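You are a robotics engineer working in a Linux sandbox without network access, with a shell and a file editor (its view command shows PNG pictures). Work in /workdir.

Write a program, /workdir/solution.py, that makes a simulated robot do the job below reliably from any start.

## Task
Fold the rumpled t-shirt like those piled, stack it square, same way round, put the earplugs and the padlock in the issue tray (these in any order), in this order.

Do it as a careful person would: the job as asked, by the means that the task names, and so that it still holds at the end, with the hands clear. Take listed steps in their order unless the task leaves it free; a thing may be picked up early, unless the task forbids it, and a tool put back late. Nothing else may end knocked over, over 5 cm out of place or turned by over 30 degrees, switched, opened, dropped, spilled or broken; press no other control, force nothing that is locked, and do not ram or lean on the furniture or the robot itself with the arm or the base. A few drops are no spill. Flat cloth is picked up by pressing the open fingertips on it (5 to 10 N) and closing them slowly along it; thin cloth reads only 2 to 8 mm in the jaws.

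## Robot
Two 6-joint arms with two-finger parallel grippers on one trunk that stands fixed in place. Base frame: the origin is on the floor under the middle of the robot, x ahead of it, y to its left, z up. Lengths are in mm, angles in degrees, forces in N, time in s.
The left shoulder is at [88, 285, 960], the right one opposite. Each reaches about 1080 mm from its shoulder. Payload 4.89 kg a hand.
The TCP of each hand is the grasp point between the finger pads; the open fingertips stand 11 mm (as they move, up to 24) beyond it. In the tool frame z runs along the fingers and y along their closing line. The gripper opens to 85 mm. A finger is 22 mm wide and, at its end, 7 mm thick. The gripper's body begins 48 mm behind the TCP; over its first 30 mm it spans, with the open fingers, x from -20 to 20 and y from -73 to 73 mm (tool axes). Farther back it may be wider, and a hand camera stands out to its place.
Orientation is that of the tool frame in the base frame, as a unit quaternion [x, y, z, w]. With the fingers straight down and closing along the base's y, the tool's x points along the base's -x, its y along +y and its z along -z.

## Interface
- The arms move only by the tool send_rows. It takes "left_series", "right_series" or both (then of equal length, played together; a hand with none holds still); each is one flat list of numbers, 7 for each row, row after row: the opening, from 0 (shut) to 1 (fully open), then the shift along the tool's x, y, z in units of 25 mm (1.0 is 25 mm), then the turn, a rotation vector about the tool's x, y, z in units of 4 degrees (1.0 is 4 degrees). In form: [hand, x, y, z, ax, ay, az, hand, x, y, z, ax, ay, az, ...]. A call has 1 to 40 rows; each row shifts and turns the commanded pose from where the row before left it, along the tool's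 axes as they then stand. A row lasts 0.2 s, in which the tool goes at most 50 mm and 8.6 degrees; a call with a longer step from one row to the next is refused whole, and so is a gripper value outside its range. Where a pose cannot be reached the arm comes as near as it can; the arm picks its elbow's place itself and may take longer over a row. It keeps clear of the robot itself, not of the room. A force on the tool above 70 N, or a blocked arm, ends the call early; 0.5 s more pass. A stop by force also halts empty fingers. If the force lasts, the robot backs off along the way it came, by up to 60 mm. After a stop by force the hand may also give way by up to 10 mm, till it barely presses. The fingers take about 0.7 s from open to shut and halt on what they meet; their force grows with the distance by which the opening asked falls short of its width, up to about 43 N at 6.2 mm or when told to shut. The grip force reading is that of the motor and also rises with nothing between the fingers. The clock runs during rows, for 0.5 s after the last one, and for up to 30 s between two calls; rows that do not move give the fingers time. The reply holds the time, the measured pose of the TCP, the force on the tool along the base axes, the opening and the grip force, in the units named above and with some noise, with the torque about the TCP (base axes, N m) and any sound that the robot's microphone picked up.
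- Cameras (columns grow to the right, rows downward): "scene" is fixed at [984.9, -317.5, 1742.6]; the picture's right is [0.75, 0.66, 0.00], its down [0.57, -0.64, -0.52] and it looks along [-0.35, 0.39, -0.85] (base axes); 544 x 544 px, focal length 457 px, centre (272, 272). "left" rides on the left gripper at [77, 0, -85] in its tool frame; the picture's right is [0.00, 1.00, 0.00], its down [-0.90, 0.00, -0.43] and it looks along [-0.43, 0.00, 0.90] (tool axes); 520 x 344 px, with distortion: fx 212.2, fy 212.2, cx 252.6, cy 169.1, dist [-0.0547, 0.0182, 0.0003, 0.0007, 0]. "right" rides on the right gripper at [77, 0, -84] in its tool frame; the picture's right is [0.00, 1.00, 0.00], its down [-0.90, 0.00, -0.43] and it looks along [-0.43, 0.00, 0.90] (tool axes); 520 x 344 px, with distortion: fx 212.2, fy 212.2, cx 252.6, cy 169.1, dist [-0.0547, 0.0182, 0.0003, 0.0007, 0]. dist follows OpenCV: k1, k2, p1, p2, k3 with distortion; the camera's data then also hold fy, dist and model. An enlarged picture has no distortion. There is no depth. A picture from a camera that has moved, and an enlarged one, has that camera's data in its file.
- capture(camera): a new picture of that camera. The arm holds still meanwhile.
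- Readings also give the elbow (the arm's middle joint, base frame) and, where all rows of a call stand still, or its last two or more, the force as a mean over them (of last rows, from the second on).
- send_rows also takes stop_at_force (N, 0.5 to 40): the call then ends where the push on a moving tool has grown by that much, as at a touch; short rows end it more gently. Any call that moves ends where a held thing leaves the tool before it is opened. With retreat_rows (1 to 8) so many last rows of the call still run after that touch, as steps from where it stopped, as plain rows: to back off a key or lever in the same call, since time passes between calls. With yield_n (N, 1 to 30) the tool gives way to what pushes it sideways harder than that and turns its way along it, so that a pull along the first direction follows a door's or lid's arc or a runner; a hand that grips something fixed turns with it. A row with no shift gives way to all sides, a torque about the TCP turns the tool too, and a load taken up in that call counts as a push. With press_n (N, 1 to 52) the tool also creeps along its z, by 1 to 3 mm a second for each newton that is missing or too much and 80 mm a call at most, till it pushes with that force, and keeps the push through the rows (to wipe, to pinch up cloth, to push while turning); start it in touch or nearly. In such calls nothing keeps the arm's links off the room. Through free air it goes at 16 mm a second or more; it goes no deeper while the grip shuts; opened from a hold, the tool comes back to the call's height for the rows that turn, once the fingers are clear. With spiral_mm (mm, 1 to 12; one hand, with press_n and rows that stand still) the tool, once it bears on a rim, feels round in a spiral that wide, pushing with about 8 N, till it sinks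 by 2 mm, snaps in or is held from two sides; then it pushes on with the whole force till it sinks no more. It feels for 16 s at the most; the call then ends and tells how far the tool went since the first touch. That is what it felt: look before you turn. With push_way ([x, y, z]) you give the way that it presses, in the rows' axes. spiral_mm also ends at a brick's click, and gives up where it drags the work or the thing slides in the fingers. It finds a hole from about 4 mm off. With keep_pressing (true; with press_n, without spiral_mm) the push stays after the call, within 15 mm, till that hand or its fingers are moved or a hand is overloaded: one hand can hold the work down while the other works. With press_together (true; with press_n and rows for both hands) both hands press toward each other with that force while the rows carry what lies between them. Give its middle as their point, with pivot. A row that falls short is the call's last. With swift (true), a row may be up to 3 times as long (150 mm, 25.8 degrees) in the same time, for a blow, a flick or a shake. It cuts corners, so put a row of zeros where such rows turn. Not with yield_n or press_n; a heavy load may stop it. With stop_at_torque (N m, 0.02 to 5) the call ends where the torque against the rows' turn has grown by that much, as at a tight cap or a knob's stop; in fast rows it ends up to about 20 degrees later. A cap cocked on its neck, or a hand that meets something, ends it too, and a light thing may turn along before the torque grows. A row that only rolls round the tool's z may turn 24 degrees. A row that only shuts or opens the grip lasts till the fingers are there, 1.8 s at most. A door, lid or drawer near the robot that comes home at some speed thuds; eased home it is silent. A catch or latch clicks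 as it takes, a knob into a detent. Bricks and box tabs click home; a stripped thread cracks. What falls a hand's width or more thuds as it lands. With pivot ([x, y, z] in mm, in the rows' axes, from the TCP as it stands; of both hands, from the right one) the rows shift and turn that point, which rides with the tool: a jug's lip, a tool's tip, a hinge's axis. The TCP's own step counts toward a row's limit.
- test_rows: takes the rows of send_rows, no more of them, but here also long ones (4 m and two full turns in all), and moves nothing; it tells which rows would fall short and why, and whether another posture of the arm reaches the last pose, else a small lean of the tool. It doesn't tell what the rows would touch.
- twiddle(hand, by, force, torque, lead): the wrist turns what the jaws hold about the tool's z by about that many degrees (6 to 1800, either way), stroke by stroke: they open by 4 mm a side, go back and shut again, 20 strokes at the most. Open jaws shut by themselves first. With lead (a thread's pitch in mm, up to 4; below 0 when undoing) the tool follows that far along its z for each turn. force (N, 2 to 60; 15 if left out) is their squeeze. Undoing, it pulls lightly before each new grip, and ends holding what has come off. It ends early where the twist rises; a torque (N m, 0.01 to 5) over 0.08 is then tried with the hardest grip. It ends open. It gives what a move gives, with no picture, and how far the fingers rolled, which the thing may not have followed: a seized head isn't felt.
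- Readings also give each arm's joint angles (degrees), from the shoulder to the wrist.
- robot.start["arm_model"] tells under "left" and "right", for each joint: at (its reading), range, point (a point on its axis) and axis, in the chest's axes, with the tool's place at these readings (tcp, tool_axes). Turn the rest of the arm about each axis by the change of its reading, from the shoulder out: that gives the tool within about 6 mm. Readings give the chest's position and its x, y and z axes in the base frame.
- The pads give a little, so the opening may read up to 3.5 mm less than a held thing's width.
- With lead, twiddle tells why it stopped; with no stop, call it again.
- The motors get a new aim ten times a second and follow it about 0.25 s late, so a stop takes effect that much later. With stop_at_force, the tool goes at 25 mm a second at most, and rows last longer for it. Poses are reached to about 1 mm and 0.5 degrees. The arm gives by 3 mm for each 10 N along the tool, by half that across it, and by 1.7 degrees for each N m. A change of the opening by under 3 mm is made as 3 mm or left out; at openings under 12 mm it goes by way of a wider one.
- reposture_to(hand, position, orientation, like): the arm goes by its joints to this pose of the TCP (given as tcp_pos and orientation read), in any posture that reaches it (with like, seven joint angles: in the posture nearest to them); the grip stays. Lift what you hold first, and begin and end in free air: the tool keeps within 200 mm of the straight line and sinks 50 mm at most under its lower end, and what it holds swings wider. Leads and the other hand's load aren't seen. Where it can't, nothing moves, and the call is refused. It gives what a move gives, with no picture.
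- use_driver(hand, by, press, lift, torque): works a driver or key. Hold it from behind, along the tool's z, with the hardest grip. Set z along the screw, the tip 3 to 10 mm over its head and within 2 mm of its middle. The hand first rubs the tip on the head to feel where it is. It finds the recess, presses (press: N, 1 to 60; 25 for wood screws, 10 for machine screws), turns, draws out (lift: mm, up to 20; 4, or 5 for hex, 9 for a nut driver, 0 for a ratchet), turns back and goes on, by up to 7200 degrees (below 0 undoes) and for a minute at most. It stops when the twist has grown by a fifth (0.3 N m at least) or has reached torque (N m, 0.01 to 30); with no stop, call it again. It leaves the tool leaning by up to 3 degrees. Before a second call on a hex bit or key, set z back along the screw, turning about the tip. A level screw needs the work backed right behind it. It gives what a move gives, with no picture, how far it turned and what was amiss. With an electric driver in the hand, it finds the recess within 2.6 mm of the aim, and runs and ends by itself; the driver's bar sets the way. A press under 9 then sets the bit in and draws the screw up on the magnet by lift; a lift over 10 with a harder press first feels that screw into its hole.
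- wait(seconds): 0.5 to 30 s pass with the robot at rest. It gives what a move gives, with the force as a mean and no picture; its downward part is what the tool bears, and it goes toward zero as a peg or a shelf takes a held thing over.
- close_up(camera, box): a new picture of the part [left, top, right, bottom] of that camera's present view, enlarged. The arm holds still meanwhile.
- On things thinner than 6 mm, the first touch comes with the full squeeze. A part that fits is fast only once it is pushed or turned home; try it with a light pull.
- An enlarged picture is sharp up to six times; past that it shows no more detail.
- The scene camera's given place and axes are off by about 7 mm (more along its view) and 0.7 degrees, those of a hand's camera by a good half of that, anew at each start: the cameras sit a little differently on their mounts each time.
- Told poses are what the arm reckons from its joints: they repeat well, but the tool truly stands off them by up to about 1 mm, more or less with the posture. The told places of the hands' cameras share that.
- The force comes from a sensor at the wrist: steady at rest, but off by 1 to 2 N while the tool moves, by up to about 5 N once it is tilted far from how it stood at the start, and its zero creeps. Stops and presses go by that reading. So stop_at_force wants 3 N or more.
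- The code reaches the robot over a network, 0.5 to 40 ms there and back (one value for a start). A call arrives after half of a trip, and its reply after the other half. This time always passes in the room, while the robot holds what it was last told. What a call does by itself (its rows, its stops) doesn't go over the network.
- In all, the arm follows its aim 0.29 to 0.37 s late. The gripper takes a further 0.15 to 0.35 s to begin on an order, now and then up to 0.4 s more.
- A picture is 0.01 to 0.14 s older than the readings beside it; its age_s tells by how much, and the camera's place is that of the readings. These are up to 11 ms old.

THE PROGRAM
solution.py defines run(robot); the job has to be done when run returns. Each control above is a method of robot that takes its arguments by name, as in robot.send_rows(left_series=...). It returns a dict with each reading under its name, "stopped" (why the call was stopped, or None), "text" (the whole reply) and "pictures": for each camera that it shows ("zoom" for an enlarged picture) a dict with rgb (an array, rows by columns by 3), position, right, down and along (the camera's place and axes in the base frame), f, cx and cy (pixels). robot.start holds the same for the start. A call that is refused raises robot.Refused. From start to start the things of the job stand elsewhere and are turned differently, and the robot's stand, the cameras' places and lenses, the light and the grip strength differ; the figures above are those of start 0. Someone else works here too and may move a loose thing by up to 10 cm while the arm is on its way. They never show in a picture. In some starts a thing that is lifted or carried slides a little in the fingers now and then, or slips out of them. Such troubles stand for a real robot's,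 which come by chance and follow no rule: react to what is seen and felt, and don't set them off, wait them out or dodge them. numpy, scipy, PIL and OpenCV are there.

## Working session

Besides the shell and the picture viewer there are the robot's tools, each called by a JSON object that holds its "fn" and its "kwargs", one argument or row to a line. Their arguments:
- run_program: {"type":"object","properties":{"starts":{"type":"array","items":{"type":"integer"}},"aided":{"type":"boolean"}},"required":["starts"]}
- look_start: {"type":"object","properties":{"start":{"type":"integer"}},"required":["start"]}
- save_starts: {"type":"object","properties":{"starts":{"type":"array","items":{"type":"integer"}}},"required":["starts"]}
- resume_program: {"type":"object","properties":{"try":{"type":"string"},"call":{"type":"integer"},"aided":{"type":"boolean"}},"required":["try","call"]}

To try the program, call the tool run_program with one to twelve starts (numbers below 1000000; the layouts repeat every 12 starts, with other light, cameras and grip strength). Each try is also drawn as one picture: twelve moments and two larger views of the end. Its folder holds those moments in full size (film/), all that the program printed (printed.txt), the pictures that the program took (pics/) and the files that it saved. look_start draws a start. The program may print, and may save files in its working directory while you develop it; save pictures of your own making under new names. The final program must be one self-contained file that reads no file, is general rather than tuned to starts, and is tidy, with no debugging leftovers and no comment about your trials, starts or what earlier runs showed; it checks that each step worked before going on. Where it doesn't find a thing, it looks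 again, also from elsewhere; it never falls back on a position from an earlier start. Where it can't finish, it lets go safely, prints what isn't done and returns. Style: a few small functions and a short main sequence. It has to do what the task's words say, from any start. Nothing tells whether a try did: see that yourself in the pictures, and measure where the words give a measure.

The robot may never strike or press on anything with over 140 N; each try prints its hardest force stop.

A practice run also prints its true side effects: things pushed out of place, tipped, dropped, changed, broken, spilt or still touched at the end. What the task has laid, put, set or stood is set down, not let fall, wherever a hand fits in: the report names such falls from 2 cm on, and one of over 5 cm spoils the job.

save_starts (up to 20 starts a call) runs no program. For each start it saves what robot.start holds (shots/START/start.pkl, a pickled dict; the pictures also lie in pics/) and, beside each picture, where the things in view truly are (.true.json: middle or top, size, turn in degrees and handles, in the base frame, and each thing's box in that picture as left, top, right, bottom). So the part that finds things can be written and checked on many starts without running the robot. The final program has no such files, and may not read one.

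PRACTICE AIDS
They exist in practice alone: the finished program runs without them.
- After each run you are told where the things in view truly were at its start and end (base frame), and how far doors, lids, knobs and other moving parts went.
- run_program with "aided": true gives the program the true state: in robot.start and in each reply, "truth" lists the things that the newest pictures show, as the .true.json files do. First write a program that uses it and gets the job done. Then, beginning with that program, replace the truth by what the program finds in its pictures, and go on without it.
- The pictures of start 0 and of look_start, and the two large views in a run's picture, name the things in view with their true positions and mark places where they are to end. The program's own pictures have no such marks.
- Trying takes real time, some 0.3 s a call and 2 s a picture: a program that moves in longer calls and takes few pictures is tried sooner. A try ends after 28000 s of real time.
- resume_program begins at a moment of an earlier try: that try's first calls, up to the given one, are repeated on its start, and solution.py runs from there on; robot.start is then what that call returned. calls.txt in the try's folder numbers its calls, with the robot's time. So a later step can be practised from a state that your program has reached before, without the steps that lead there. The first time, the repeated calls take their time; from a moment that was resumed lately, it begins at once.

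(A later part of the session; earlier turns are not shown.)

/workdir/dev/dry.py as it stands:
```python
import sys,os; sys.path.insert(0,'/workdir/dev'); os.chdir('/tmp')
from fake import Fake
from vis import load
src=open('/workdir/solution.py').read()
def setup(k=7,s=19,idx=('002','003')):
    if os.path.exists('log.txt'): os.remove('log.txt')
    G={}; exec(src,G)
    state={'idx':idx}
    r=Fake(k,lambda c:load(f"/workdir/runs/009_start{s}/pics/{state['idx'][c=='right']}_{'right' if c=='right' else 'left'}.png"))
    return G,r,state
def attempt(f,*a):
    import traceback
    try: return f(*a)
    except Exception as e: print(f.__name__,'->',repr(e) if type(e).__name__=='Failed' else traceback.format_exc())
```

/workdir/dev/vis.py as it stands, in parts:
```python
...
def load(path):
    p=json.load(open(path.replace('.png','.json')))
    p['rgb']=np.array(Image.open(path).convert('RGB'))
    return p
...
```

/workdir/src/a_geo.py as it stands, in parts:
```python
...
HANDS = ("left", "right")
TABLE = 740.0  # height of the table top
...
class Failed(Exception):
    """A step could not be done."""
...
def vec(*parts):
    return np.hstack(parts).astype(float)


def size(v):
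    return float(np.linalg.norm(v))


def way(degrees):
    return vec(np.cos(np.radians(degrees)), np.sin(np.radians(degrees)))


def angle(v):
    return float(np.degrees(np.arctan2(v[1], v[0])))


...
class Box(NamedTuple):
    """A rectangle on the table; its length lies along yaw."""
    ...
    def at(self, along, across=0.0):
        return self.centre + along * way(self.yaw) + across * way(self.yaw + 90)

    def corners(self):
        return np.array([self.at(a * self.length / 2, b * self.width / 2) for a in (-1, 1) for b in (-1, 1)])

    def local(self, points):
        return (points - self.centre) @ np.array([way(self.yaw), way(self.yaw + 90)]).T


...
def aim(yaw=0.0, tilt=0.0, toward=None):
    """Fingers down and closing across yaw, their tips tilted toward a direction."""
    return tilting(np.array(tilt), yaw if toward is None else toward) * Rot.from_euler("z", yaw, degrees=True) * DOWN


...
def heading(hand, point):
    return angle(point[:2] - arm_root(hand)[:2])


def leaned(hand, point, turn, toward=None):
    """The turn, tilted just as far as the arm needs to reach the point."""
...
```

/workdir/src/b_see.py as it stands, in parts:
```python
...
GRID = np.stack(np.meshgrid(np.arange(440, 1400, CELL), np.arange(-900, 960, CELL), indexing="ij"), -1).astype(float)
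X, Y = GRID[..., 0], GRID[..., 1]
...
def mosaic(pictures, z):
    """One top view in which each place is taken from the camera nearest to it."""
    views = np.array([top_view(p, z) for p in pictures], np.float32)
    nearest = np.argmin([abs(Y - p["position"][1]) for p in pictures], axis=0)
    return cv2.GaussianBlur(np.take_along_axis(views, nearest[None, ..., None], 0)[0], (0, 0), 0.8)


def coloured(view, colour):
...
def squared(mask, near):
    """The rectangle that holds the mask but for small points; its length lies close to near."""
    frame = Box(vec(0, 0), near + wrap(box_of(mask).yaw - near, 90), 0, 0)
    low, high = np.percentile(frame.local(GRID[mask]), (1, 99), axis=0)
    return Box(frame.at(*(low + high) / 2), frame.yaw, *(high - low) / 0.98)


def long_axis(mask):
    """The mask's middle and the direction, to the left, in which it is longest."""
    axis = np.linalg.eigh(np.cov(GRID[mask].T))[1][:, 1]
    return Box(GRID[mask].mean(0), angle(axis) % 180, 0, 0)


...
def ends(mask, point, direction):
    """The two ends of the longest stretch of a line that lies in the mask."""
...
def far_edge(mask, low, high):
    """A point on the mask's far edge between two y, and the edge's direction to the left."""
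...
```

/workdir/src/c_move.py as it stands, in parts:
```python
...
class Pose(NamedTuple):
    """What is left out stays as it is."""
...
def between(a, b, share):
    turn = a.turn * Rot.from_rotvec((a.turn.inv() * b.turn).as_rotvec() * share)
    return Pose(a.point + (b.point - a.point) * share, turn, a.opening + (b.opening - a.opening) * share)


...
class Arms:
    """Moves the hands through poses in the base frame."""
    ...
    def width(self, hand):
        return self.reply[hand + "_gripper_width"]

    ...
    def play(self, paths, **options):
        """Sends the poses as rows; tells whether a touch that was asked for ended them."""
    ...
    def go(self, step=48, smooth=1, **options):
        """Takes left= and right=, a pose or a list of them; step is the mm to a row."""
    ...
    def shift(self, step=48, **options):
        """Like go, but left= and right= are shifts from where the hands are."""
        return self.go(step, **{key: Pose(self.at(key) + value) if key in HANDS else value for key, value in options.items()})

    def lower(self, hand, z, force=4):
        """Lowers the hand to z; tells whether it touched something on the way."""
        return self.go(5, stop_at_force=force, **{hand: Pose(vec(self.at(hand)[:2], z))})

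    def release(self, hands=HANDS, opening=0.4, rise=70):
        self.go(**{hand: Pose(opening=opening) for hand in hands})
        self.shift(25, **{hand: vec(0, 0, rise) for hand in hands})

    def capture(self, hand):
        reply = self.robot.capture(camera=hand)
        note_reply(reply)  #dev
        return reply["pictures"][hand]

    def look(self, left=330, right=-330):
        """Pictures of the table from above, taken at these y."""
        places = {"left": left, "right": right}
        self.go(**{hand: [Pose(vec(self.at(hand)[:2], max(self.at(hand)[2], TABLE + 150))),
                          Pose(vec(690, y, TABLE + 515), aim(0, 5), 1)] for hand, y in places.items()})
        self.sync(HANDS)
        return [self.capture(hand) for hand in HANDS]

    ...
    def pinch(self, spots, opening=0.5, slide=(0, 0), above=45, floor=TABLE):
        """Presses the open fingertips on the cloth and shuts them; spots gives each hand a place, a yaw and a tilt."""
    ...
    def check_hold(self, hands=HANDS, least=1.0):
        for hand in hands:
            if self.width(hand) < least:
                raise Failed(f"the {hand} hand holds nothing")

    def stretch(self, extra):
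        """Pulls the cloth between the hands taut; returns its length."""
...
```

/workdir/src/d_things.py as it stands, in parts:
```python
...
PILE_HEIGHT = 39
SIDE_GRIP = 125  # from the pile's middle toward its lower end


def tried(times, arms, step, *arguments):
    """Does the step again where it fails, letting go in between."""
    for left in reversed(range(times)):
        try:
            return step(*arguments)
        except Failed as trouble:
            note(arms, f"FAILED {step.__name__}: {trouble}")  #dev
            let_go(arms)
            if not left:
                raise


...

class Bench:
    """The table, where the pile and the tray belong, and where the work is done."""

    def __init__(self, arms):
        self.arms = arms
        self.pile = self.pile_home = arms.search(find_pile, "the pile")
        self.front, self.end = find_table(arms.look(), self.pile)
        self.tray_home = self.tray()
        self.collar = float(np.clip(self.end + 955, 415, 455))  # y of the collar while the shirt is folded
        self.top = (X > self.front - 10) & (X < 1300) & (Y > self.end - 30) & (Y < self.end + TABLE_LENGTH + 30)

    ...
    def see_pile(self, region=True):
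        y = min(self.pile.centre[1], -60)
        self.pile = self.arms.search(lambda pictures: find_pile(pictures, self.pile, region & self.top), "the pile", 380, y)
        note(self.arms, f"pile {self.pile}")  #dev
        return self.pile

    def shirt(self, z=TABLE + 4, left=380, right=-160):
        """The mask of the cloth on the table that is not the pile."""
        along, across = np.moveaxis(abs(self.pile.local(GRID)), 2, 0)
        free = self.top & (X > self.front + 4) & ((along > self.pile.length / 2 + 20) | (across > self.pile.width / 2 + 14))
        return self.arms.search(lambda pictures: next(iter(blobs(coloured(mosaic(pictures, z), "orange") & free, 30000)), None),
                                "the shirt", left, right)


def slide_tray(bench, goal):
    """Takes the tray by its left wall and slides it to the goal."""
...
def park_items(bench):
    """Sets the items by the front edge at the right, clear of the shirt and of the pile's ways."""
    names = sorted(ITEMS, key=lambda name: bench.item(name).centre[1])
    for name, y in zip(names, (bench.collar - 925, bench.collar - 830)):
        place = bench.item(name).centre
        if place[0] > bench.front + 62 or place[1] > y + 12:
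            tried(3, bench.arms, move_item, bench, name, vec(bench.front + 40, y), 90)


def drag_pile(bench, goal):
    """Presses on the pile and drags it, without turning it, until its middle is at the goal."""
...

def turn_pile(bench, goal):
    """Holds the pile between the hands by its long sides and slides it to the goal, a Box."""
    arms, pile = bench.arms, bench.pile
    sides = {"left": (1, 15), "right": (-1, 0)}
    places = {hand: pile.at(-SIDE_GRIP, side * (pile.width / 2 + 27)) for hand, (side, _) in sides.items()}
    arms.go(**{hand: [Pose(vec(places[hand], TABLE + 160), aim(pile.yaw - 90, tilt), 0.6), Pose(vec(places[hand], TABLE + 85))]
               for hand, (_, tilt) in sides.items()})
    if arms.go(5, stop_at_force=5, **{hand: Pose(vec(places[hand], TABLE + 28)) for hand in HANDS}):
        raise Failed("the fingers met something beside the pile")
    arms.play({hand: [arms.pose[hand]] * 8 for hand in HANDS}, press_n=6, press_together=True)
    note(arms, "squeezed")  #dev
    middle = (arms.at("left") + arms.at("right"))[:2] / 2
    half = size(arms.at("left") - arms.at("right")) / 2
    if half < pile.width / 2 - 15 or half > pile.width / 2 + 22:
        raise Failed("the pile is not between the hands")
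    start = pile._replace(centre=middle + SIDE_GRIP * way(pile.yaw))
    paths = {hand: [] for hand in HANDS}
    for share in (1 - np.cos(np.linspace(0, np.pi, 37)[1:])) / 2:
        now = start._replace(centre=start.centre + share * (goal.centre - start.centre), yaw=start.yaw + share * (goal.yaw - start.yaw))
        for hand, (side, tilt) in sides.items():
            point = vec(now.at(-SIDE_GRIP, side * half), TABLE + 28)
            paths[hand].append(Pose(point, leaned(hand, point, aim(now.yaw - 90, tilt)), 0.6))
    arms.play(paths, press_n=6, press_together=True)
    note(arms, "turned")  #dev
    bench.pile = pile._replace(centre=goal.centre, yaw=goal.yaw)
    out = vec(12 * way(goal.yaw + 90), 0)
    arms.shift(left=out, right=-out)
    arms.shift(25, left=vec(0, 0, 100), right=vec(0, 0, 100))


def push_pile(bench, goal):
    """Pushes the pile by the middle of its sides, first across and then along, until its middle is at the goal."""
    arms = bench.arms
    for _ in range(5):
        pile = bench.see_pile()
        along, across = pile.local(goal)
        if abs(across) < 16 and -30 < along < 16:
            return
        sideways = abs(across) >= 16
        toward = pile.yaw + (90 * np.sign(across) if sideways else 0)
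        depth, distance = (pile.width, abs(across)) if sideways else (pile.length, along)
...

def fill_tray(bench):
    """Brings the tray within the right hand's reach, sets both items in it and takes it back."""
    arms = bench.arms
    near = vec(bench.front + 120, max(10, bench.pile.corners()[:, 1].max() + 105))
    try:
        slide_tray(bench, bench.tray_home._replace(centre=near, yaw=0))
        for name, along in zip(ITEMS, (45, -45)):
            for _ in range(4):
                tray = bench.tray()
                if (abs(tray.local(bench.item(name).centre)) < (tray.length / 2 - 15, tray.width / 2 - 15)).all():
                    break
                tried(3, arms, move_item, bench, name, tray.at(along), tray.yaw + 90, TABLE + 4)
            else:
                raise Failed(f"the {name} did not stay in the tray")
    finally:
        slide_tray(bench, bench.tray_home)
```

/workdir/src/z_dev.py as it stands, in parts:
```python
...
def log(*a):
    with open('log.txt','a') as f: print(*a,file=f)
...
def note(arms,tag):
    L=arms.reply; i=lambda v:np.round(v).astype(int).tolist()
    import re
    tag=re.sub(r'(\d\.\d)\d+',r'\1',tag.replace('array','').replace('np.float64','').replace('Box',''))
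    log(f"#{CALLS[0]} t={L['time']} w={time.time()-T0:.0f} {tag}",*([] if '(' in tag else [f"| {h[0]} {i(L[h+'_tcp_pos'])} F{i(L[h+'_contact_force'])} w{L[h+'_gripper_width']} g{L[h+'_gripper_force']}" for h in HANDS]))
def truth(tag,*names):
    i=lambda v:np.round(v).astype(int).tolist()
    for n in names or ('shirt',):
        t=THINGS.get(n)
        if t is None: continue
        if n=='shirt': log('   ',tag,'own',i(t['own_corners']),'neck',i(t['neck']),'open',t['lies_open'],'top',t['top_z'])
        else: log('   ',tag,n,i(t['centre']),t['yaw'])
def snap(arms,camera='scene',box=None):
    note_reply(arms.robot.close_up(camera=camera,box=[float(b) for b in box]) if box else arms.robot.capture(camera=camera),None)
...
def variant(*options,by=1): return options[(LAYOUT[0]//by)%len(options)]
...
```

```bash
cd /workdir; python3 - <<'E'
p='src/d_things.py'; s=open(p).read()
s=s.replace("SIDE_GRIP = 125 ","SIDE_GRIP = 50 ")
old=s[s.index('def tried('):s.index('class Bench')]
new='''def tried(times, step, bench, *arguments):
    """Does the step again where it fails, letting go in between."""
    for left in reversed(range(times)):
        try:
            return step(bench, *arguments)
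        except Failed as trouble:
            note(bench.arms, f"FAILED {step.__name__}: {trouble}")  #dev
            let_go(bench)
            if not left:
                raise


def let_go(bench):
    """Sets what the hands hold down on the table, opens them and lifts them clear."""
    arms = bench.arms
    holding = [hand for hand in HANDS if not arms.pose[hand].opening and arms.width(hand) > 1]
    if holding:
        places = {hand: vec(max(arms.at(hand)[0], bench.front + 40), arms.at(hand)[1]) for hand in holding}
        arms.go(30, **{hand: [Pose(vec(place, max(arms.at(hand)[2], TABLE + 90))), Pose(vec(place, TABLE + 90))] for hand, place in places.items()})
        for hand in holding:
            arms.lower(hand, TABLE + 30)
    arms.go(**{hand: Pose(opening=min(1, max(arms.pose[hand].opening, arms.width(hand) / 85 + 0.2, 0.4))) for hand in HANDS})
    arms.go(25, **{hand: Pose(vec(arms.at(hand)[:2], max(arms.at(hand)[2], TABLE + 120))) for hand in HANDS})


'''
s=s.replace(old,new)
s=s.replace("tried(3, bench.arms, move_item, bench,","tried(3, move_item, bench,").replace("tried(3, arms, move_item, bench,","tried(3, move_item, bench,")
old=s[s.index('def turn_pile('):s.index('def fill_tray')]
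new='''def turn_pile(bench, goal):
    """Holds the pile between the hands by its long sides and slides it to the goal, a Box."""
    arms, pile = bench.arms, bench.pile
    sides = {"left": 1, "right": -1}
    places = {hand: pile.at(-SIDE_GRIP, side * (pile.width / 2 + 30)) for hand, side in sides.items()}
    arms.go(**{hand: [Pose(vec(place, TABLE + 150), aim(pile.yaw - 90), 0.3), Pose(vec(place, TABLE + 90))] for hand, place in places.items()})
    if arms.go(5, stop_at_force=5, **{hand: Pose(vec(place, TABLE + 33)) for hand, place in places.items()}):
        raise Failed("the fingers met something beside the pile")
    arms.play({hand: [arms.pose[hand]] * 8 for hand in HANDS}, press_n=6, press_together=True)
    note(arms, "squeezed")  #dev
    middle = (arms.at("left") + arms.at("right"))[:2] / 2
    half = size(arms.at("left") - arms.at("right")) / 2
    if half < pile.width / 2 - 15 or half > pile.width / 2 + 24:
        raise Failed("the pile is not between the hands")
    start = pile._replace(centre=middle + SIDE_GRIP * way(pile.yaw))
    paths = {hand: [] for hand in HANDS}
    for share in (1 - np.cos(np.linspace(0, np.pi, 37)[1:])) / 2:
        now = start._replace(centre=start.centre + share * (goal.centre - start.centre), yaw=start.yaw + share * (goal.yaw - start.yaw))
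        for hand, side in sides.items():
            point = vec(now.at(-SIDE_GRIP, side * half), TABLE + 33)
            paths[hand].append(Pose(point, leaned(hand, point, aim(now.yaw - 90)), 0.3))
    arms.play(paths, press_n=6, press_together=True)
    note(arms, "turned")  #dev
    bench.pile = pile._replace(centre=goal.centre, yaw=goal.yaw)
    arms.shift(**{hand: vec(12 * side * way(goal.yaw + 90), 0) for hand, side in sides.items()})
    arms.shift(25, left=vec(0, 0, 80), right=vec(0, 0, 80))


def push_pile(bench, goal):
    """Pushes the pile by the middle of its sides, first across and then along, until its middle is at the goal."""
    arms = bench.arms
    for _ in range(6):
        pile = bench.see_pile()
        along, across = pile.local(goal)
        if abs(across) < 16 and along < 16:
            return
        sideways = abs(across) >= 16
        toward = pile.yaw + (90 * np.sign(across) if sideways else 0)
        depth, distance = (pile.width, abs(across)) if sideways else (pile.length, along)
        start = pile.centre - (depth / 2 + 34) * way(toward)
        arms.go(right=[Pose(vec(start, TABLE + 150), aim(toward, 6), 0.85), Pose(vec(start, TABLE + 85))])
        touched = arms.lower("right", TABLE + 22, 5)
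        if arms.at("right")[2] < TABLE + 42:
            arms.shift(right=vec(0, 0, 5 * touched))
            arms.shift(14, right=vec((distance + 23) * way(toward), 0))
            note(arms, "pushed")  #dev
            arms.shift(right=vec(-15 * way(toward), 0))
            bench.pile = pile._replace(centre=pile.centre + distance * way(toward))
    raise Failed("the pile does not go back to its place")


'''
s=s.replace(old,new)
open(p,'w').write(s)
E
cat > src/e_shirt.py <<'E'
# ---------------------------------------------------------------- the shirt

CLOTH = TABLE + 26  # height of a shut hand whose tips rest on the cloth


def clear_table(bench):
    """Makes room for the spread shirt."""
    park_items(bench)
    if bench.tray_home.corners()[:, 1].min() < bench.collar + 40:
        slide_tray(bench, bench.tray_home._replace(centre=vec(bench.tray_home.centre[0], bench.collar + 130), yaw=0))
    too_far = bench.pile.corners()[:, 1].max() - (bench.collar - 705)
    if too_far > 0:
        drag_pile(bench, bench.pile.centre - vec(0, too_far + 15))


def pick_up(bench):
    """Takes the heap by a shoulder, then by the hem's corner on that side, and lets it hang between the hands."""
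    arms = bench.arms
    heap = long_axis(bench.shirt(TABLE + 22, 330, -200))
    note(arms, f"heap {heap}")  #dev
    arms.pinch({"left": (heap.at(180, -74), heap.yaw, 0)}, 0.55, above=60)
    arms.go(35, left=[Pose(vec(heap.at(181, -84), TABLE + 147)), Pose(vec(heap.at(234, -119), TABLE + 260))])
    arms.check_hold(["left"])
    corner = heap.at(113, 126)
    yaw = heading("right", corner)
    arms.go(right=Pose(vec(corner + vec(20, -20), TABLE + 160), aim(yaw)))
    cloth = coloured(mosaic([arms.capture("right")], TABLE + 3), "orange")
    points = GRID[ndimage.binary_opening(cloth, iterations=2) & (np.linalg.norm(GRID - corner, axis=2) < 120)]
    if not len(points):
        raise Failed("the hem's corner cannot be seen")
    corner = points[np.argmax(points @ way(heap.yaw + 50))]
    note(arms, f"corner ({corner} local {heap.local(corner)})"); truth('lifted')  #dev
    arms.pinch({"right": (heap._replace(centre=corner).at(-12, -21), yaw, 0)}, 0.45)
    arms.shift(35, right=vec(0, 0, 100))
    line = Box(heap.at(-108, -25), heap.yaw + variant(10, 10, 16), 0, 0)
    arms.go(40, 6, **{hand: Pose(vec(line.at(255 * side), TABLE + 600), aim(line.yaw - 90, 45)) for hand, side in zip(HANDS, (1, -1))})
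    return arms.stretch(8)


def spread(bench):
    """Lays the shirt face up, collar to the left, its near side hanging over the table's edge."""
    arms, span = bench.arms, pick_up(bench)
    snap(arms); truth('hang')  #dev
    path = [(1000, 590, 60), (1050, 505, 60), (min(940, bench.front + 320), 420, 50),
            (bench.front - 20, 105, 30), (bench.front - 70, 70, 25), (bench.front - 70, -20, 25)]
    ys = {"left": bench.collar - 95, "right": bench.collar - 95 - span}
    arms.go(32, 5, **{hand: [Pose(vec(x, y, TABLE + z), aim(0, tilt)) for x, z, tilt in path] for hand, y in ys.items()})
    note(arms, "laid")  #dev
    arms.check_hold()
    arms.release(rise=140)


def pinch_line(bench, mask, point, direction, slide=0):
    """Pinches the cloth at both ends of a line that runs to the left; returns the two places."""
    low, high = ends(mask, point, direction)
    places = {"left": high - 24 * direction, "right": low + 24 * direction}
    note(bench.arms, f"line ({high} {low} {size(high - low):.0f})")  #dev
    bench.arms.pinch({hand: (place, angle(direction), 0) for hand, place in places.items()}, slide=slide * way(angle(direction) - 90))
    return places


def tuck_far_side(bench):
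    """Hangs the shirt from its far fold line and lays it again, so that the far side ends underneath."""
    arms, mask = bench.arms, bench.shirt()
    snap(arms); truth('spread')  #dev
    seam, along = far_edge(mask, Y[mask].min() + 60, Y[mask].max() - 290)
    note(arms, f"seam ({seam} {angle(along):.1f})")  #dev
    places = pinch_line(bench, mask, seam + 120 * way(angle(along) + 90), along)
    ys = {"left": bench.collar - 45, "right": bench.collar - 20 - size(places["left"] - places["right"])}
    arms.go(35, 6, **{hand: [Pose(arms.at(hand) + vec(0, 0, 60)), Pose(vec(bench.front - 70, y, TABLE + 460), aim(90))] for hand, y in ys.items()})
    ys["right"] = ys["left"] - arms.stretch(4)
    snap(arms); truth('hang2')  #dev
    path = [(-70, 260), (30, 110), variant((195, 60), (250, 85), by=2), (295, 36)]
    arms.go(30, 3, **{hand: [Pose(vec(bench.front + x, y, TABLE + z)) for x, z in path] for hand, y in ys.items()})
    note(arms, "laid2")  #dev
    arms.check_hold()
    arms.release()


def carry(arms, places, direction, path, step=25):
    """Moves both holds along a path of (mm along the direction, height), drawn a little apart."""
    out = (places["left"] - places["right"]) * 4 / size(places["left"] - places["right"])
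    arms.go(step, 3, **{hand: [Pose(vec(places[hand] + side * out + mm * direction, CLOTH + height)) for mm, height in path]
                        for hand, side in zip(HANDS, (1, -1))})
    note(arms, "carried")  #dev
    arms.check_hold()


def tuck_near_side(bench):
    """Draws the near side up onto the table and lays its fold line back over it."""
    arms, mask = bench.arms, bench.shirt()
    snap(arms); truth('fold1')  #dev
    fold, along = far_edge(mask, Y[mask].min() + 60, Y[mask].max() - 80)
    note(arms, f"far fold ({fold} {angle(along):.1f})")  #dev
    away = way(angle(along) - 90)
    places = pinch_line(bench, mask, fold - 277 * away, way(angle(along) + 1), 18)
    carry(arms, places, away, [(50, 53), (202, 196)])
    carry(arms, places, away, [(40, 43), (14, 9)])
    arms.release()


def pinch_across(bench, mask, strip, along, slide=0):
    """Pinches the strip at both of its sides, so far along from its middle; returns the two places."""
    near, far = ends(mask, strip.at(along), way(strip.yaw - 90))
    places = {"left": near + 22 * way(strip.yaw - 90), "right": far - 22 * way(strip.yaw - 90)}
    note(bench.arms, f"across ({near} {far} {size(far - near):.0f})")  #dev
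    bench.arms.pinch({"left": (places["left"], strip.yaw - 110, 22), "right": (places["right"], strip.yaw - 70, 0)},
                     slide=slide * way(strip.yaw), above=62)
    return places


def tuck_lower_half(bench):
    """Lifts the strip at its cross fold and lays it back over the lower half."""
    arms, mask = bench.arms, bench.shirt(TABLE + 8)
    snap(arms); truth('fold2')  #dev
    strip = squared(mask, 90)
    note(arms, f"strip {strip}")  #dev
    places = pinch_across(bench, mask, strip, strip.length / 2 - 382, 18)
    carry(arms, places, way(strip.yaw), [(50, 53), variant((150, 185), (175, 140), by=3)])
    carry(arms, places, way(strip.yaw), [(40, 48), (14, 16)])
    arms.release()


def stack(bench):
    """Brings the pile up to the folded shirt, turned the same way, and draws the shirt onto it."""
    arms, mask = bench.arms, bench.shirt(TABLE + 12, 330, -100)
    snap(arms); truth('packet')  #dev
    packet = squared(mask, 90)
    note(arms, f"packet {packet}")  #dev
    drag_pile(bench, vec(bench.lane, Y[mask].min() - 100 - bench.pile.width / 2))
    truth('staged', 'pile', 'pile0')  #dev
    turn_pile(bench, packet._replace(centre=packet.at(-packet.length / 2 - 35 - bench.pile.length / 2)))
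    pile = bench.see_pile(packet.local(GRID)[..., 0] < -packet.length / 2 - 5)
    truth('turned', 'pile', 'pile0')  #dev
    places = pinch_across(bench, mask, packet, packet.length / 2 - 350)
    half = size(places["left"] - places["right"]) / 2 + 4
    start = packet._replace(centre=(places["left"] + places["right"]) / 2)
    path = [(start, -10, 58), (pile, pile.length / 2 - 60, 72), (pile, 65 - pile.length / 2, 72), (pile, 22 - pile.length / 2, PILE_HEIGHT + 14)]
    arms.go(18, 3, **{hand: [Pose(vec(box.at(along, side * half), CLOTH + height)) for box, along, height in path]
                      for hand, side in zip(HANDS, (1, -1))})
    note(arms, "slid")  #dev
    arms.check_hold()
    arms.release()
    bench.see_pile()
    snap(arms, 'right', (90, 0, 430, 344)); truth('stacked', 'shirt', 'pile', 'pile0')  #dev


def return_pile(bench):
    home = bench.pile_home
    if abs(bench.pile.yaw - home.yaw) > 10:
        turn_pile(bench, home._replace(centre=vec(bench.lane, max(home.centre[1], -250))))
    push_pile(bench, home.centre)
    snap(bench.arms, 'right', (90, 0, 430, 344)); truth('home', 'shirt', 'pile', 'pile0')  #dev


def run(robot):
    arms = Arms(robot)
    bench = Bench(arms)
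    note(arms, f"bench ({bench.front} {bench.end} {bench.collar}) {bench.pile}")  #dev
    for steps in ((clear_table, spread, tuck_far_side, tuck_near_side, tuck_lower_half, park_items, stack), (return_pile,), (fill_tray,)):
        try:
            for step in steps:
                note(arms, f"== ({step.__name__})")  #dev
                tried(1, step, bench)
        except Failed as trouble:
            print(f"Not done: {step.__name__.replace('_', ' ')}: {trouble}")
    arms.look()
E
python3 - <<'E'
p='/workdir/src/d_things.py'; s=open(p).read()
s=s.replace("        self.top = (X >","        self.lane = min(self.pile.centre[0], self.front + 290)  # x along which the pile passes the parked items\n        self.top = (X >")
open(p,'w').write(s)
E
cat > build.sh <<'E'
#!/bin/bash
cd /workdir; for f in src/a_geo.py src/b_see.py src/c_move.py src/d_things.py src/e_shirt.py; do python3 -c "import sys;print(open('$f').read().strip()+'\n\n')"; done > /tmp/body.py
if [ "$1" = final ]; then grep -v '#dev$' /tmp/body.py | python3 -c "import sys;print(sys.stdin.read().strip())" > solution.py; else cat /tmp/body.py $1 src/z_dev.py > solution.py; fi
python3 -m py_compile solution.py && wc -l solution.py
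E
chmod +x build.sh; ./build.sh; cat dev/fake.py
```

```text
799 solution.py
"""kinematic stand-in for the robot, to catch coding slips before a real run"""
import sys,pickle,json,glob,numpy as np
from scipy.spatial.transform import Rotation as Rot
sys.path.insert(0,'/workdir/dev')
class Fake:
    class Refused(Exception): pass
    def __init__(s,k,pics):
        s.start=pickle.load(open(f'/workdir/shots/{k}/start.pkl','rb')); s.truth=[]
        for f in glob.glob(f'/workdir/shots/{k}/pics/*.true.json'):
            t=json.load(open(f)); s.truth+=t if isinstance(t,list) else t['things']
        s.start['truth']=s.truth; s.st=dict(s.start); s.t=0; s.pics=pics
    def send_rows(s,**kw):
        for h in ('left','right'):
            if h+'_series' not in kw: continue
            rows=np.array(kw[h+'_series']).reshape(-1,7); assert 1<=len(rows)<=40
            p=np.array(s.st[h+'_tcp_pos'],float); R=Rot.from_quat(s.st[h+'_orientation'])
            for r in rows:
                assert np.linalg.norm(r[1:4])*25<=50 and np.linalg.norm(r[4:])*4<=8.6,r
                p=p+R.apply(r[1:4]*25); R=R*Rot.from_rotvec(r[4:]*4,degrees=True)
            s.st[h+'_tcp_pos']=p.tolist(); s.st[h+'_orientation']=R.as_quat().tolist(); s.st[h+'_gripper_width']=max(3,rows[-1,0]*85)
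        s.t+=.2*len(rows)+.5
        s.st.update(time=round(s.t,1),stopped=None,text=''); return dict(s.st)
    def capture(s,camera): return dict(pictures={camera:s.pics(camera)},text='')
    def close_up(s,camera,box): return dict(pictures={'zoom':s.pics('zoom')},text='')
    def wait(s,seconds): s.t+=seconds; return dict(s.st)
```

```bash
cd /workdir; python3 - <<'E'
p='src/d_things.py'; s=open(p).read()
s=s.replace("SIDE_GRIP = 50 ","SIDE_GRIP = 40 ")
s=s.replace("""        now = start._replace(centre=start.centre + share * (goal.centre - start.centre), yaw=start.yaw + share * (goal.yaw - start.yaw))
""","""        now = Box(start.centre + (share, share ** 3) * (goal.centre - start.centre), start.yaw + share * (goal.yaw - start.yaw), 0, 0)
""")
open(p,'w').write(s)
p='src/e_shirt.py'; s=open(p).read()
s=s.replace("packet.at(-packet.length / 2 - 35 -","packet.at(-packet.length / 2 - 32 -")
open(p,'w').write(s)
E
./build.sh; cat > /tmp/d.py <<'E'
import sys; sys.path.insert(0,'/workdir/dev')
from dry import *
G,r,st=setup(0,12); a=G['Arms'](r); b=G['Bench'](a)
attempt(G['clear_table'],b)
st['idx']=('002','003')
class P:
    pass
oc=a.capture
def cap(h):
    if a.at('right')[2]<950 and h=='right': return load('/workdir/runs/009_start12/pics/032_right.png')
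    return oc(h)
a.capture=cap
attempt(G['spread'],b); a.capture=oc
st['idx']=('049','050'); b.see_pile()
for idx,f in ((('049','050'),'tuck_far_side'),(('068','069'),'tuck_near_side'),(('084','085'),'tuck_lower_half')):
    st['idx']=idx; attempt(G[f],b)
st['idx']=('100','101'); G['drag_pile']=lambda *a:None; tp=G['turn_pile']
G['turn_pile']=lambda b,g:(attempt(tp,b,g))
attempt(G['stack'],b); attempt(G['return_pile'],b); attempt(G['let_go'],b)
print(open('/tmp/log.txt').read()[-6000:])
E
python3 /tmp/d.py 2>&1 | cut -c1-190 | grep -v "^    "
```

```text
799 solution.py
clear_table -> Failed('the right hand holds nothing')
turn_pile -> Failed('the pile is not between the hands')
return_pile -> Failed('the pile does not go back to its place')
3 g0.0
#42 t=32.2 w=2 FAILED move_item: the right hand holds nothing | l [690, 330, 1255] F[0, 0, 0] w85.0 g0.0 | r [665, -253, 767] F[0, 0, 0] w3 g0.0
#51 t=45.2 w=2 earplugs (centre=([ 665., -253.]), yaw=-70.3, length=64.5, width=45.5) seen (centre=([ 665., -253.]), yaw=-70.3, length=64.5, width=45.5)
#53 t=46.1 w=2 earplugs (centre=([ 665., -253.]), yaw=-70.3, length=64.5, width=45.5) seen (centre=([ 665., -253.]), yaw=-70.3, length=64.5, width=45.5)
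#56 t=49.4 w=2 gripped | l [690, 330, 1255] F[0, 0, 0] w85.0 g0.0 | r [665, -253, 767] F[0, 0, 0] w3 g0.0
#56 t=49.4 w=2 FAILED move_item: the right hand holds nothing | l [690, 330, 1255] F[0, 0, 0] w85.0 g0.0 | r [665, -253, 767] F[0, 0, 0] w3 g0.0
#63 t=59.1 w=2 heap (centre=([859., 155.]), yaw=88.3, length=0, width=0)
#65 t=64.9 w=2 touch | l [938, 333, 748] F[0, 0, 0] w46.75000000000001 g0.0 | r [690, -200, 1255] F[0, 0, 0] w85.0 g0.0
#66 t=65.6 w=2 shut | l [938, 333, 748] F[0, 0, 0] w3 g0.0 | r [690, -200, 1255] F[0, 0, 0] w85.0 g0.0
#68 t=70.8 w=2 corner ([736. 270.] local [111. 127.])
#70 t=74.2 w=2 touch | l [985, 386, 1000] F[0, 0, 0] w3 g0.0 | r [757, 257, 748] F[0, 0, 0] w38.25 g0.0
#71 t=74.9 w=2 shut | l [985, 386, 1000] F[0, 0, 0] w3 g0.0 | r [757, 257, 748] F[0, 0, 0] w3 g0.0
#75 t=84.7 w=2 taut | l [835, 362, 1340] F[0, 0, 0] w3 g0.0 | r [927, -269, 1340] F[0, 0, 0] w3 g0.0
#77 t=93.0 w=2 laid | l [552, 320, 720] F[0, 0, 0] w3 g0.0 | r [552, -318, 720] F[0, 0, 0] w3 g0.0
#82 t=97.9 w=2 pile (centre=([ 979., -362.]), yaw=9.8, length=360.2, width=290.4)
#86 t=99.6 w=2 seam ([963. -13.] 94.0)
#86 t=99.6 w=2 line ([815. 381.] [ 855. -181.] 563)
#89 t=107.1 w=2 touch | l [817, 357, 748] F[0, 0, 0] w42.5 g0.0 | r [853, -157, 748] F[0, 0, 0] w42.5 g0.0
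#90 t=107.8 w=2 shut | l [817, 357, 748] F[0, 0, 0] w3 g0.0 | r [853, -157, 748] F[0, 0, 0] w3 g0.0
#93 t=116.3 w=3 taut | l [552, 432, 1200] F[0, 0, 0] w3 g0.0 | r [552, -182, 1200] F[0, 0, 0] w3 g0.0
#95 t=122.0 w=3 laid2 | l [917, 370, 776] F[0, 0, 0] w3 g0.0 | r [917, -244, 776] F[0, 0, 0] w3 g0.0
#101 t=126.7 w=3 far fold ([945.  91.] 90.0)
#101 t=126.7 w=3 line ([663. 395.] [ 674. -246.] 641)
#104 t=134.0 w=3 touch | l [663, 371, 748] F[0, 0, 0] w42.5 g0.0 | r [673, -222, 748] F[0, 0, 0] w42.5 g0.0
#105 t=135.3 w=3 shut | l [681, 371, 748] F[0, 0, 0] w3 g0.0 | r [691, -222, 748] F[0, 0, 0] w3 g0.0
#106 t=138.8 w=3 carried | l [865, 375, 962] F[0, 0, 0] w3 g0.0 | r [875, -226, 962] F[0, 0, 0] w3 g0.0
#107 t=141.9 w=3 carried | l [677, 375, 775] F[0, 0, 0] w3 g0.0 | r [687, -226, 775] F[0, 0, 0] w3 g0.0
#113 t=146.6 w=3 strip (centre=([807.,  77.]), yaw=90.2, length=(626.3), width=(266.9))
#113 t=146.6 w=3 across ([674.   7.] [941.   9.] 267)
#116 t=155.3 w=3 touch | l [696, 8, 748] F[0, 0, 0] w42.5 g0.0 | r [919, 9, 748] F[0, 0, 0] w42.5 g0.0
#117 t=156.6 w=3 shut | l [696, 26, 748] F[0, 0, 0] w3 g0.0 | r [919, 27, 748] F[0, 0, 0] w3 g0.0
#118 t=159.7 w=3 carried | l [691, 158, 951] F[0, 0, 0] w3 g0.0 | r [922, 159, 951] F[0, 0, 0] w3 g0.0
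#119 t=162.6 w=3 carried | l [692, 22, 782] F[0, 0, 0] w3 g0.0 | r [923, 23, 782] F[0, 0, 0] w3 g0.0
#125 t=167.1 w=3 packet (centre=([811., 208.]), yaw=92.4, length=(361.1), width=(277.9))
#128 t=176.6 w=3 squeezed | l [910, -197, 773] F[0, 0, 0] w25.5 g0.0 | r [970, -542, 773] F[0, 0, 0] w25.5 g0.0
#131 t=180.7 w=3 pile (centre=([ 994., -371.]), yaw=7.8, length=357.9, width=291.2)
#131 t=180.7 w=3 across ([684.  33.] [912.  43.] 229)
#134 t=189.6 w=3 touch | l [706, 34, 748] F[0, 0, 0] w42.5 g0.0 | r [890, 42, 748] F[0, 0, 0] w42.5 g0.0
#135 t=190.3 w=3 shut | l [706, 34, 748] F[0, 0, 0] w3 g0.0 | r [890, 42, 748] F[0, 0, 0] w3 g0.0
#137 t=202.1 w=3 slid | l [826, -297, 819] F[0, 0, 0] w3 g0.0 | r [852, -488, 819] F[0, 0, 0] w3 g0.0
#142 t=208.4 w=3 pile (centre=([ 994., -371.]), yaw=7.8, length=357.9, width=291.2)
#146 t=209.3 w=3 pile (centre=([ 994., -371.]), yaw=7.8, length=357.9, width=291.2)
#150 t=218.3 w=3 pushed | l [690, 380, 1255] F[0, 0, 0] w85.0 g0.0 | r [1013, -508, 762] F[0, 0, 0] w72.25 g0.0
#154 t=223.1 w=4 pile (centre=([ 994., -371.]), yaw=7.8, length=357.9, width=291.2)
#158 t=232.1 w=4 pushed | l [690, 380, 1255] F[0, 0, 0] w85.0 g0.0 | r [1013, -508, 762] F[0, 0, 0] w72.25 g0.0
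#162 t=236.9 w=4 pile (centre=([ 994., -371.]), yaw=7.8, length=357.9, width=291.2)
#166 t=245.9 w=4 pushed | l [690, 380, 1255] F[0, 0, 0] w85.0 g0.0 | r [1013, -508, 762] F[0, 0, 0] w72.25 g0.0
#170 t=250.7 w=4 pile (centre=([ 994., -371.]), yaw=7.8, length=357.9, width=291.2)
#174 t=259.7 w=4 pushed | l [690, 380, 1255] F[0, 0, 0] w85.0 g0.0 | r [1013, -508, 762] F[0, 0, 0] w72.25 g0.0
#178 t=264.5 w=4 pile (centre=([ 994., -371.]), yaw=7.8, length=357.9, width=291.2)
#182 t=273.5 w=4 pushed | l [690, 380, 1255] F[0, 0, 0] w85.0 g0.0 | r [1013, -508, 762] F[0, 0, 0] w72.25 g0.0
#186 t=278.3 w=4 pile (centre=([ 994., -371.]), yaw=7.8, length=357.9, width=291.2)
#190 t=287.3 w=4 pushed | l [690, 380, 1255] F[0, 0, 0] w85.0 g0.0 | r [1013, -508, 762] F[0, 0, 0] w72.25 g0.0
```

```bash
cd /workdir; grep touch runs/009_start12/log.txt | sed -n 2p | cut -c1-160; python3 - <<'E'
p='src/e_shirt.py'; s=open(p).read()
s=s.replace('''def pinch_across(bench, mask, strip, along, slide=0):
    """Pinches the strip at both of its sides, so far along from its middle; returns the two places."""
    near, far = ends(mask, strip.at(along), way(strip.yaw - 90))
    places = {"left": near + 22 * way(strip.yaw - 90), "right": far - 22 * way(strip.yaw - 90)}
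''','''def pinch_across(bench, mask, strip, below, inset, slide=0):
    """Pinches the strip inside both of its sides, so far below its collar end; returns the two places."""
    near, far = ends(mask, strip.at(strip.length / 2 - below + 40), way(strip.yaw - 90))
    places = {"left": strip._replace(centre=near).at(-40, -inset), "right": strip._replace(centre=far).at(-40, inset)}
''')
s=s.replace("pinch_across(bench, mask, strip, strip.length / 2 - 382, 18)","pinch_across(bench, mask, strip, 370, 22, 18)")
s=s.replace("pinch_across(bench, mask, packet, packet.length / 2 - 350)","pinch_across(bench, mask, packet, 340, 30)")
s=s.replace("(pile, 22 - pile.length / 2, PILE_HEIGHT + 14)","(pile, 26 - pile.length / 2, PILE_HEIGHT + 14)")
open(p,'w').write(s)
E
./build.sh; python3 /tmp/d.py 2>&1 | cut -c1-190 | grep -A2 across
```

```text
#27 touch t=55.3 wall=478 | l [984, 384, 997] F [0, 1, -1] w 4.4 g 26.9 | r [756, 257, 768] F [-1, 0, 1] w 38.7 g 0.1
799 solution.py
#113 t=146.6 w=3 across ([674.  59.] [941.  61.] 267)
#116 t=155.1 w=3 touch | l [696, 20, 748] F[0, 0, 0] w42.5 g0.0 | r [919, 21, 748] F[0, 0, 0] w42.5 g0.0
#117 t=156.4 w=3 shut | l [696, 38, 748] F[0, 0, 0] w3 g0.0 | r [919, 39, 748] F[0, 0, 0] w3 g0.0
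--
#131 t=180.5 w=3 across ([671.  82.] [964.  95.] 293)
#134 t=189.4 w=3 touch | l [703, 44, 748] F[0, 0, 0] w42.5 g0.0 | r [936, 54, 748] F[0, 0, 0] w42.5 g0.0
#135 t=190.1 w=3 shut | l [703, 44, 748] F[0, 0, 0] w3 g0.0 | r [936, 54, 748] F[0, 0, 0] w3 g0.0
```

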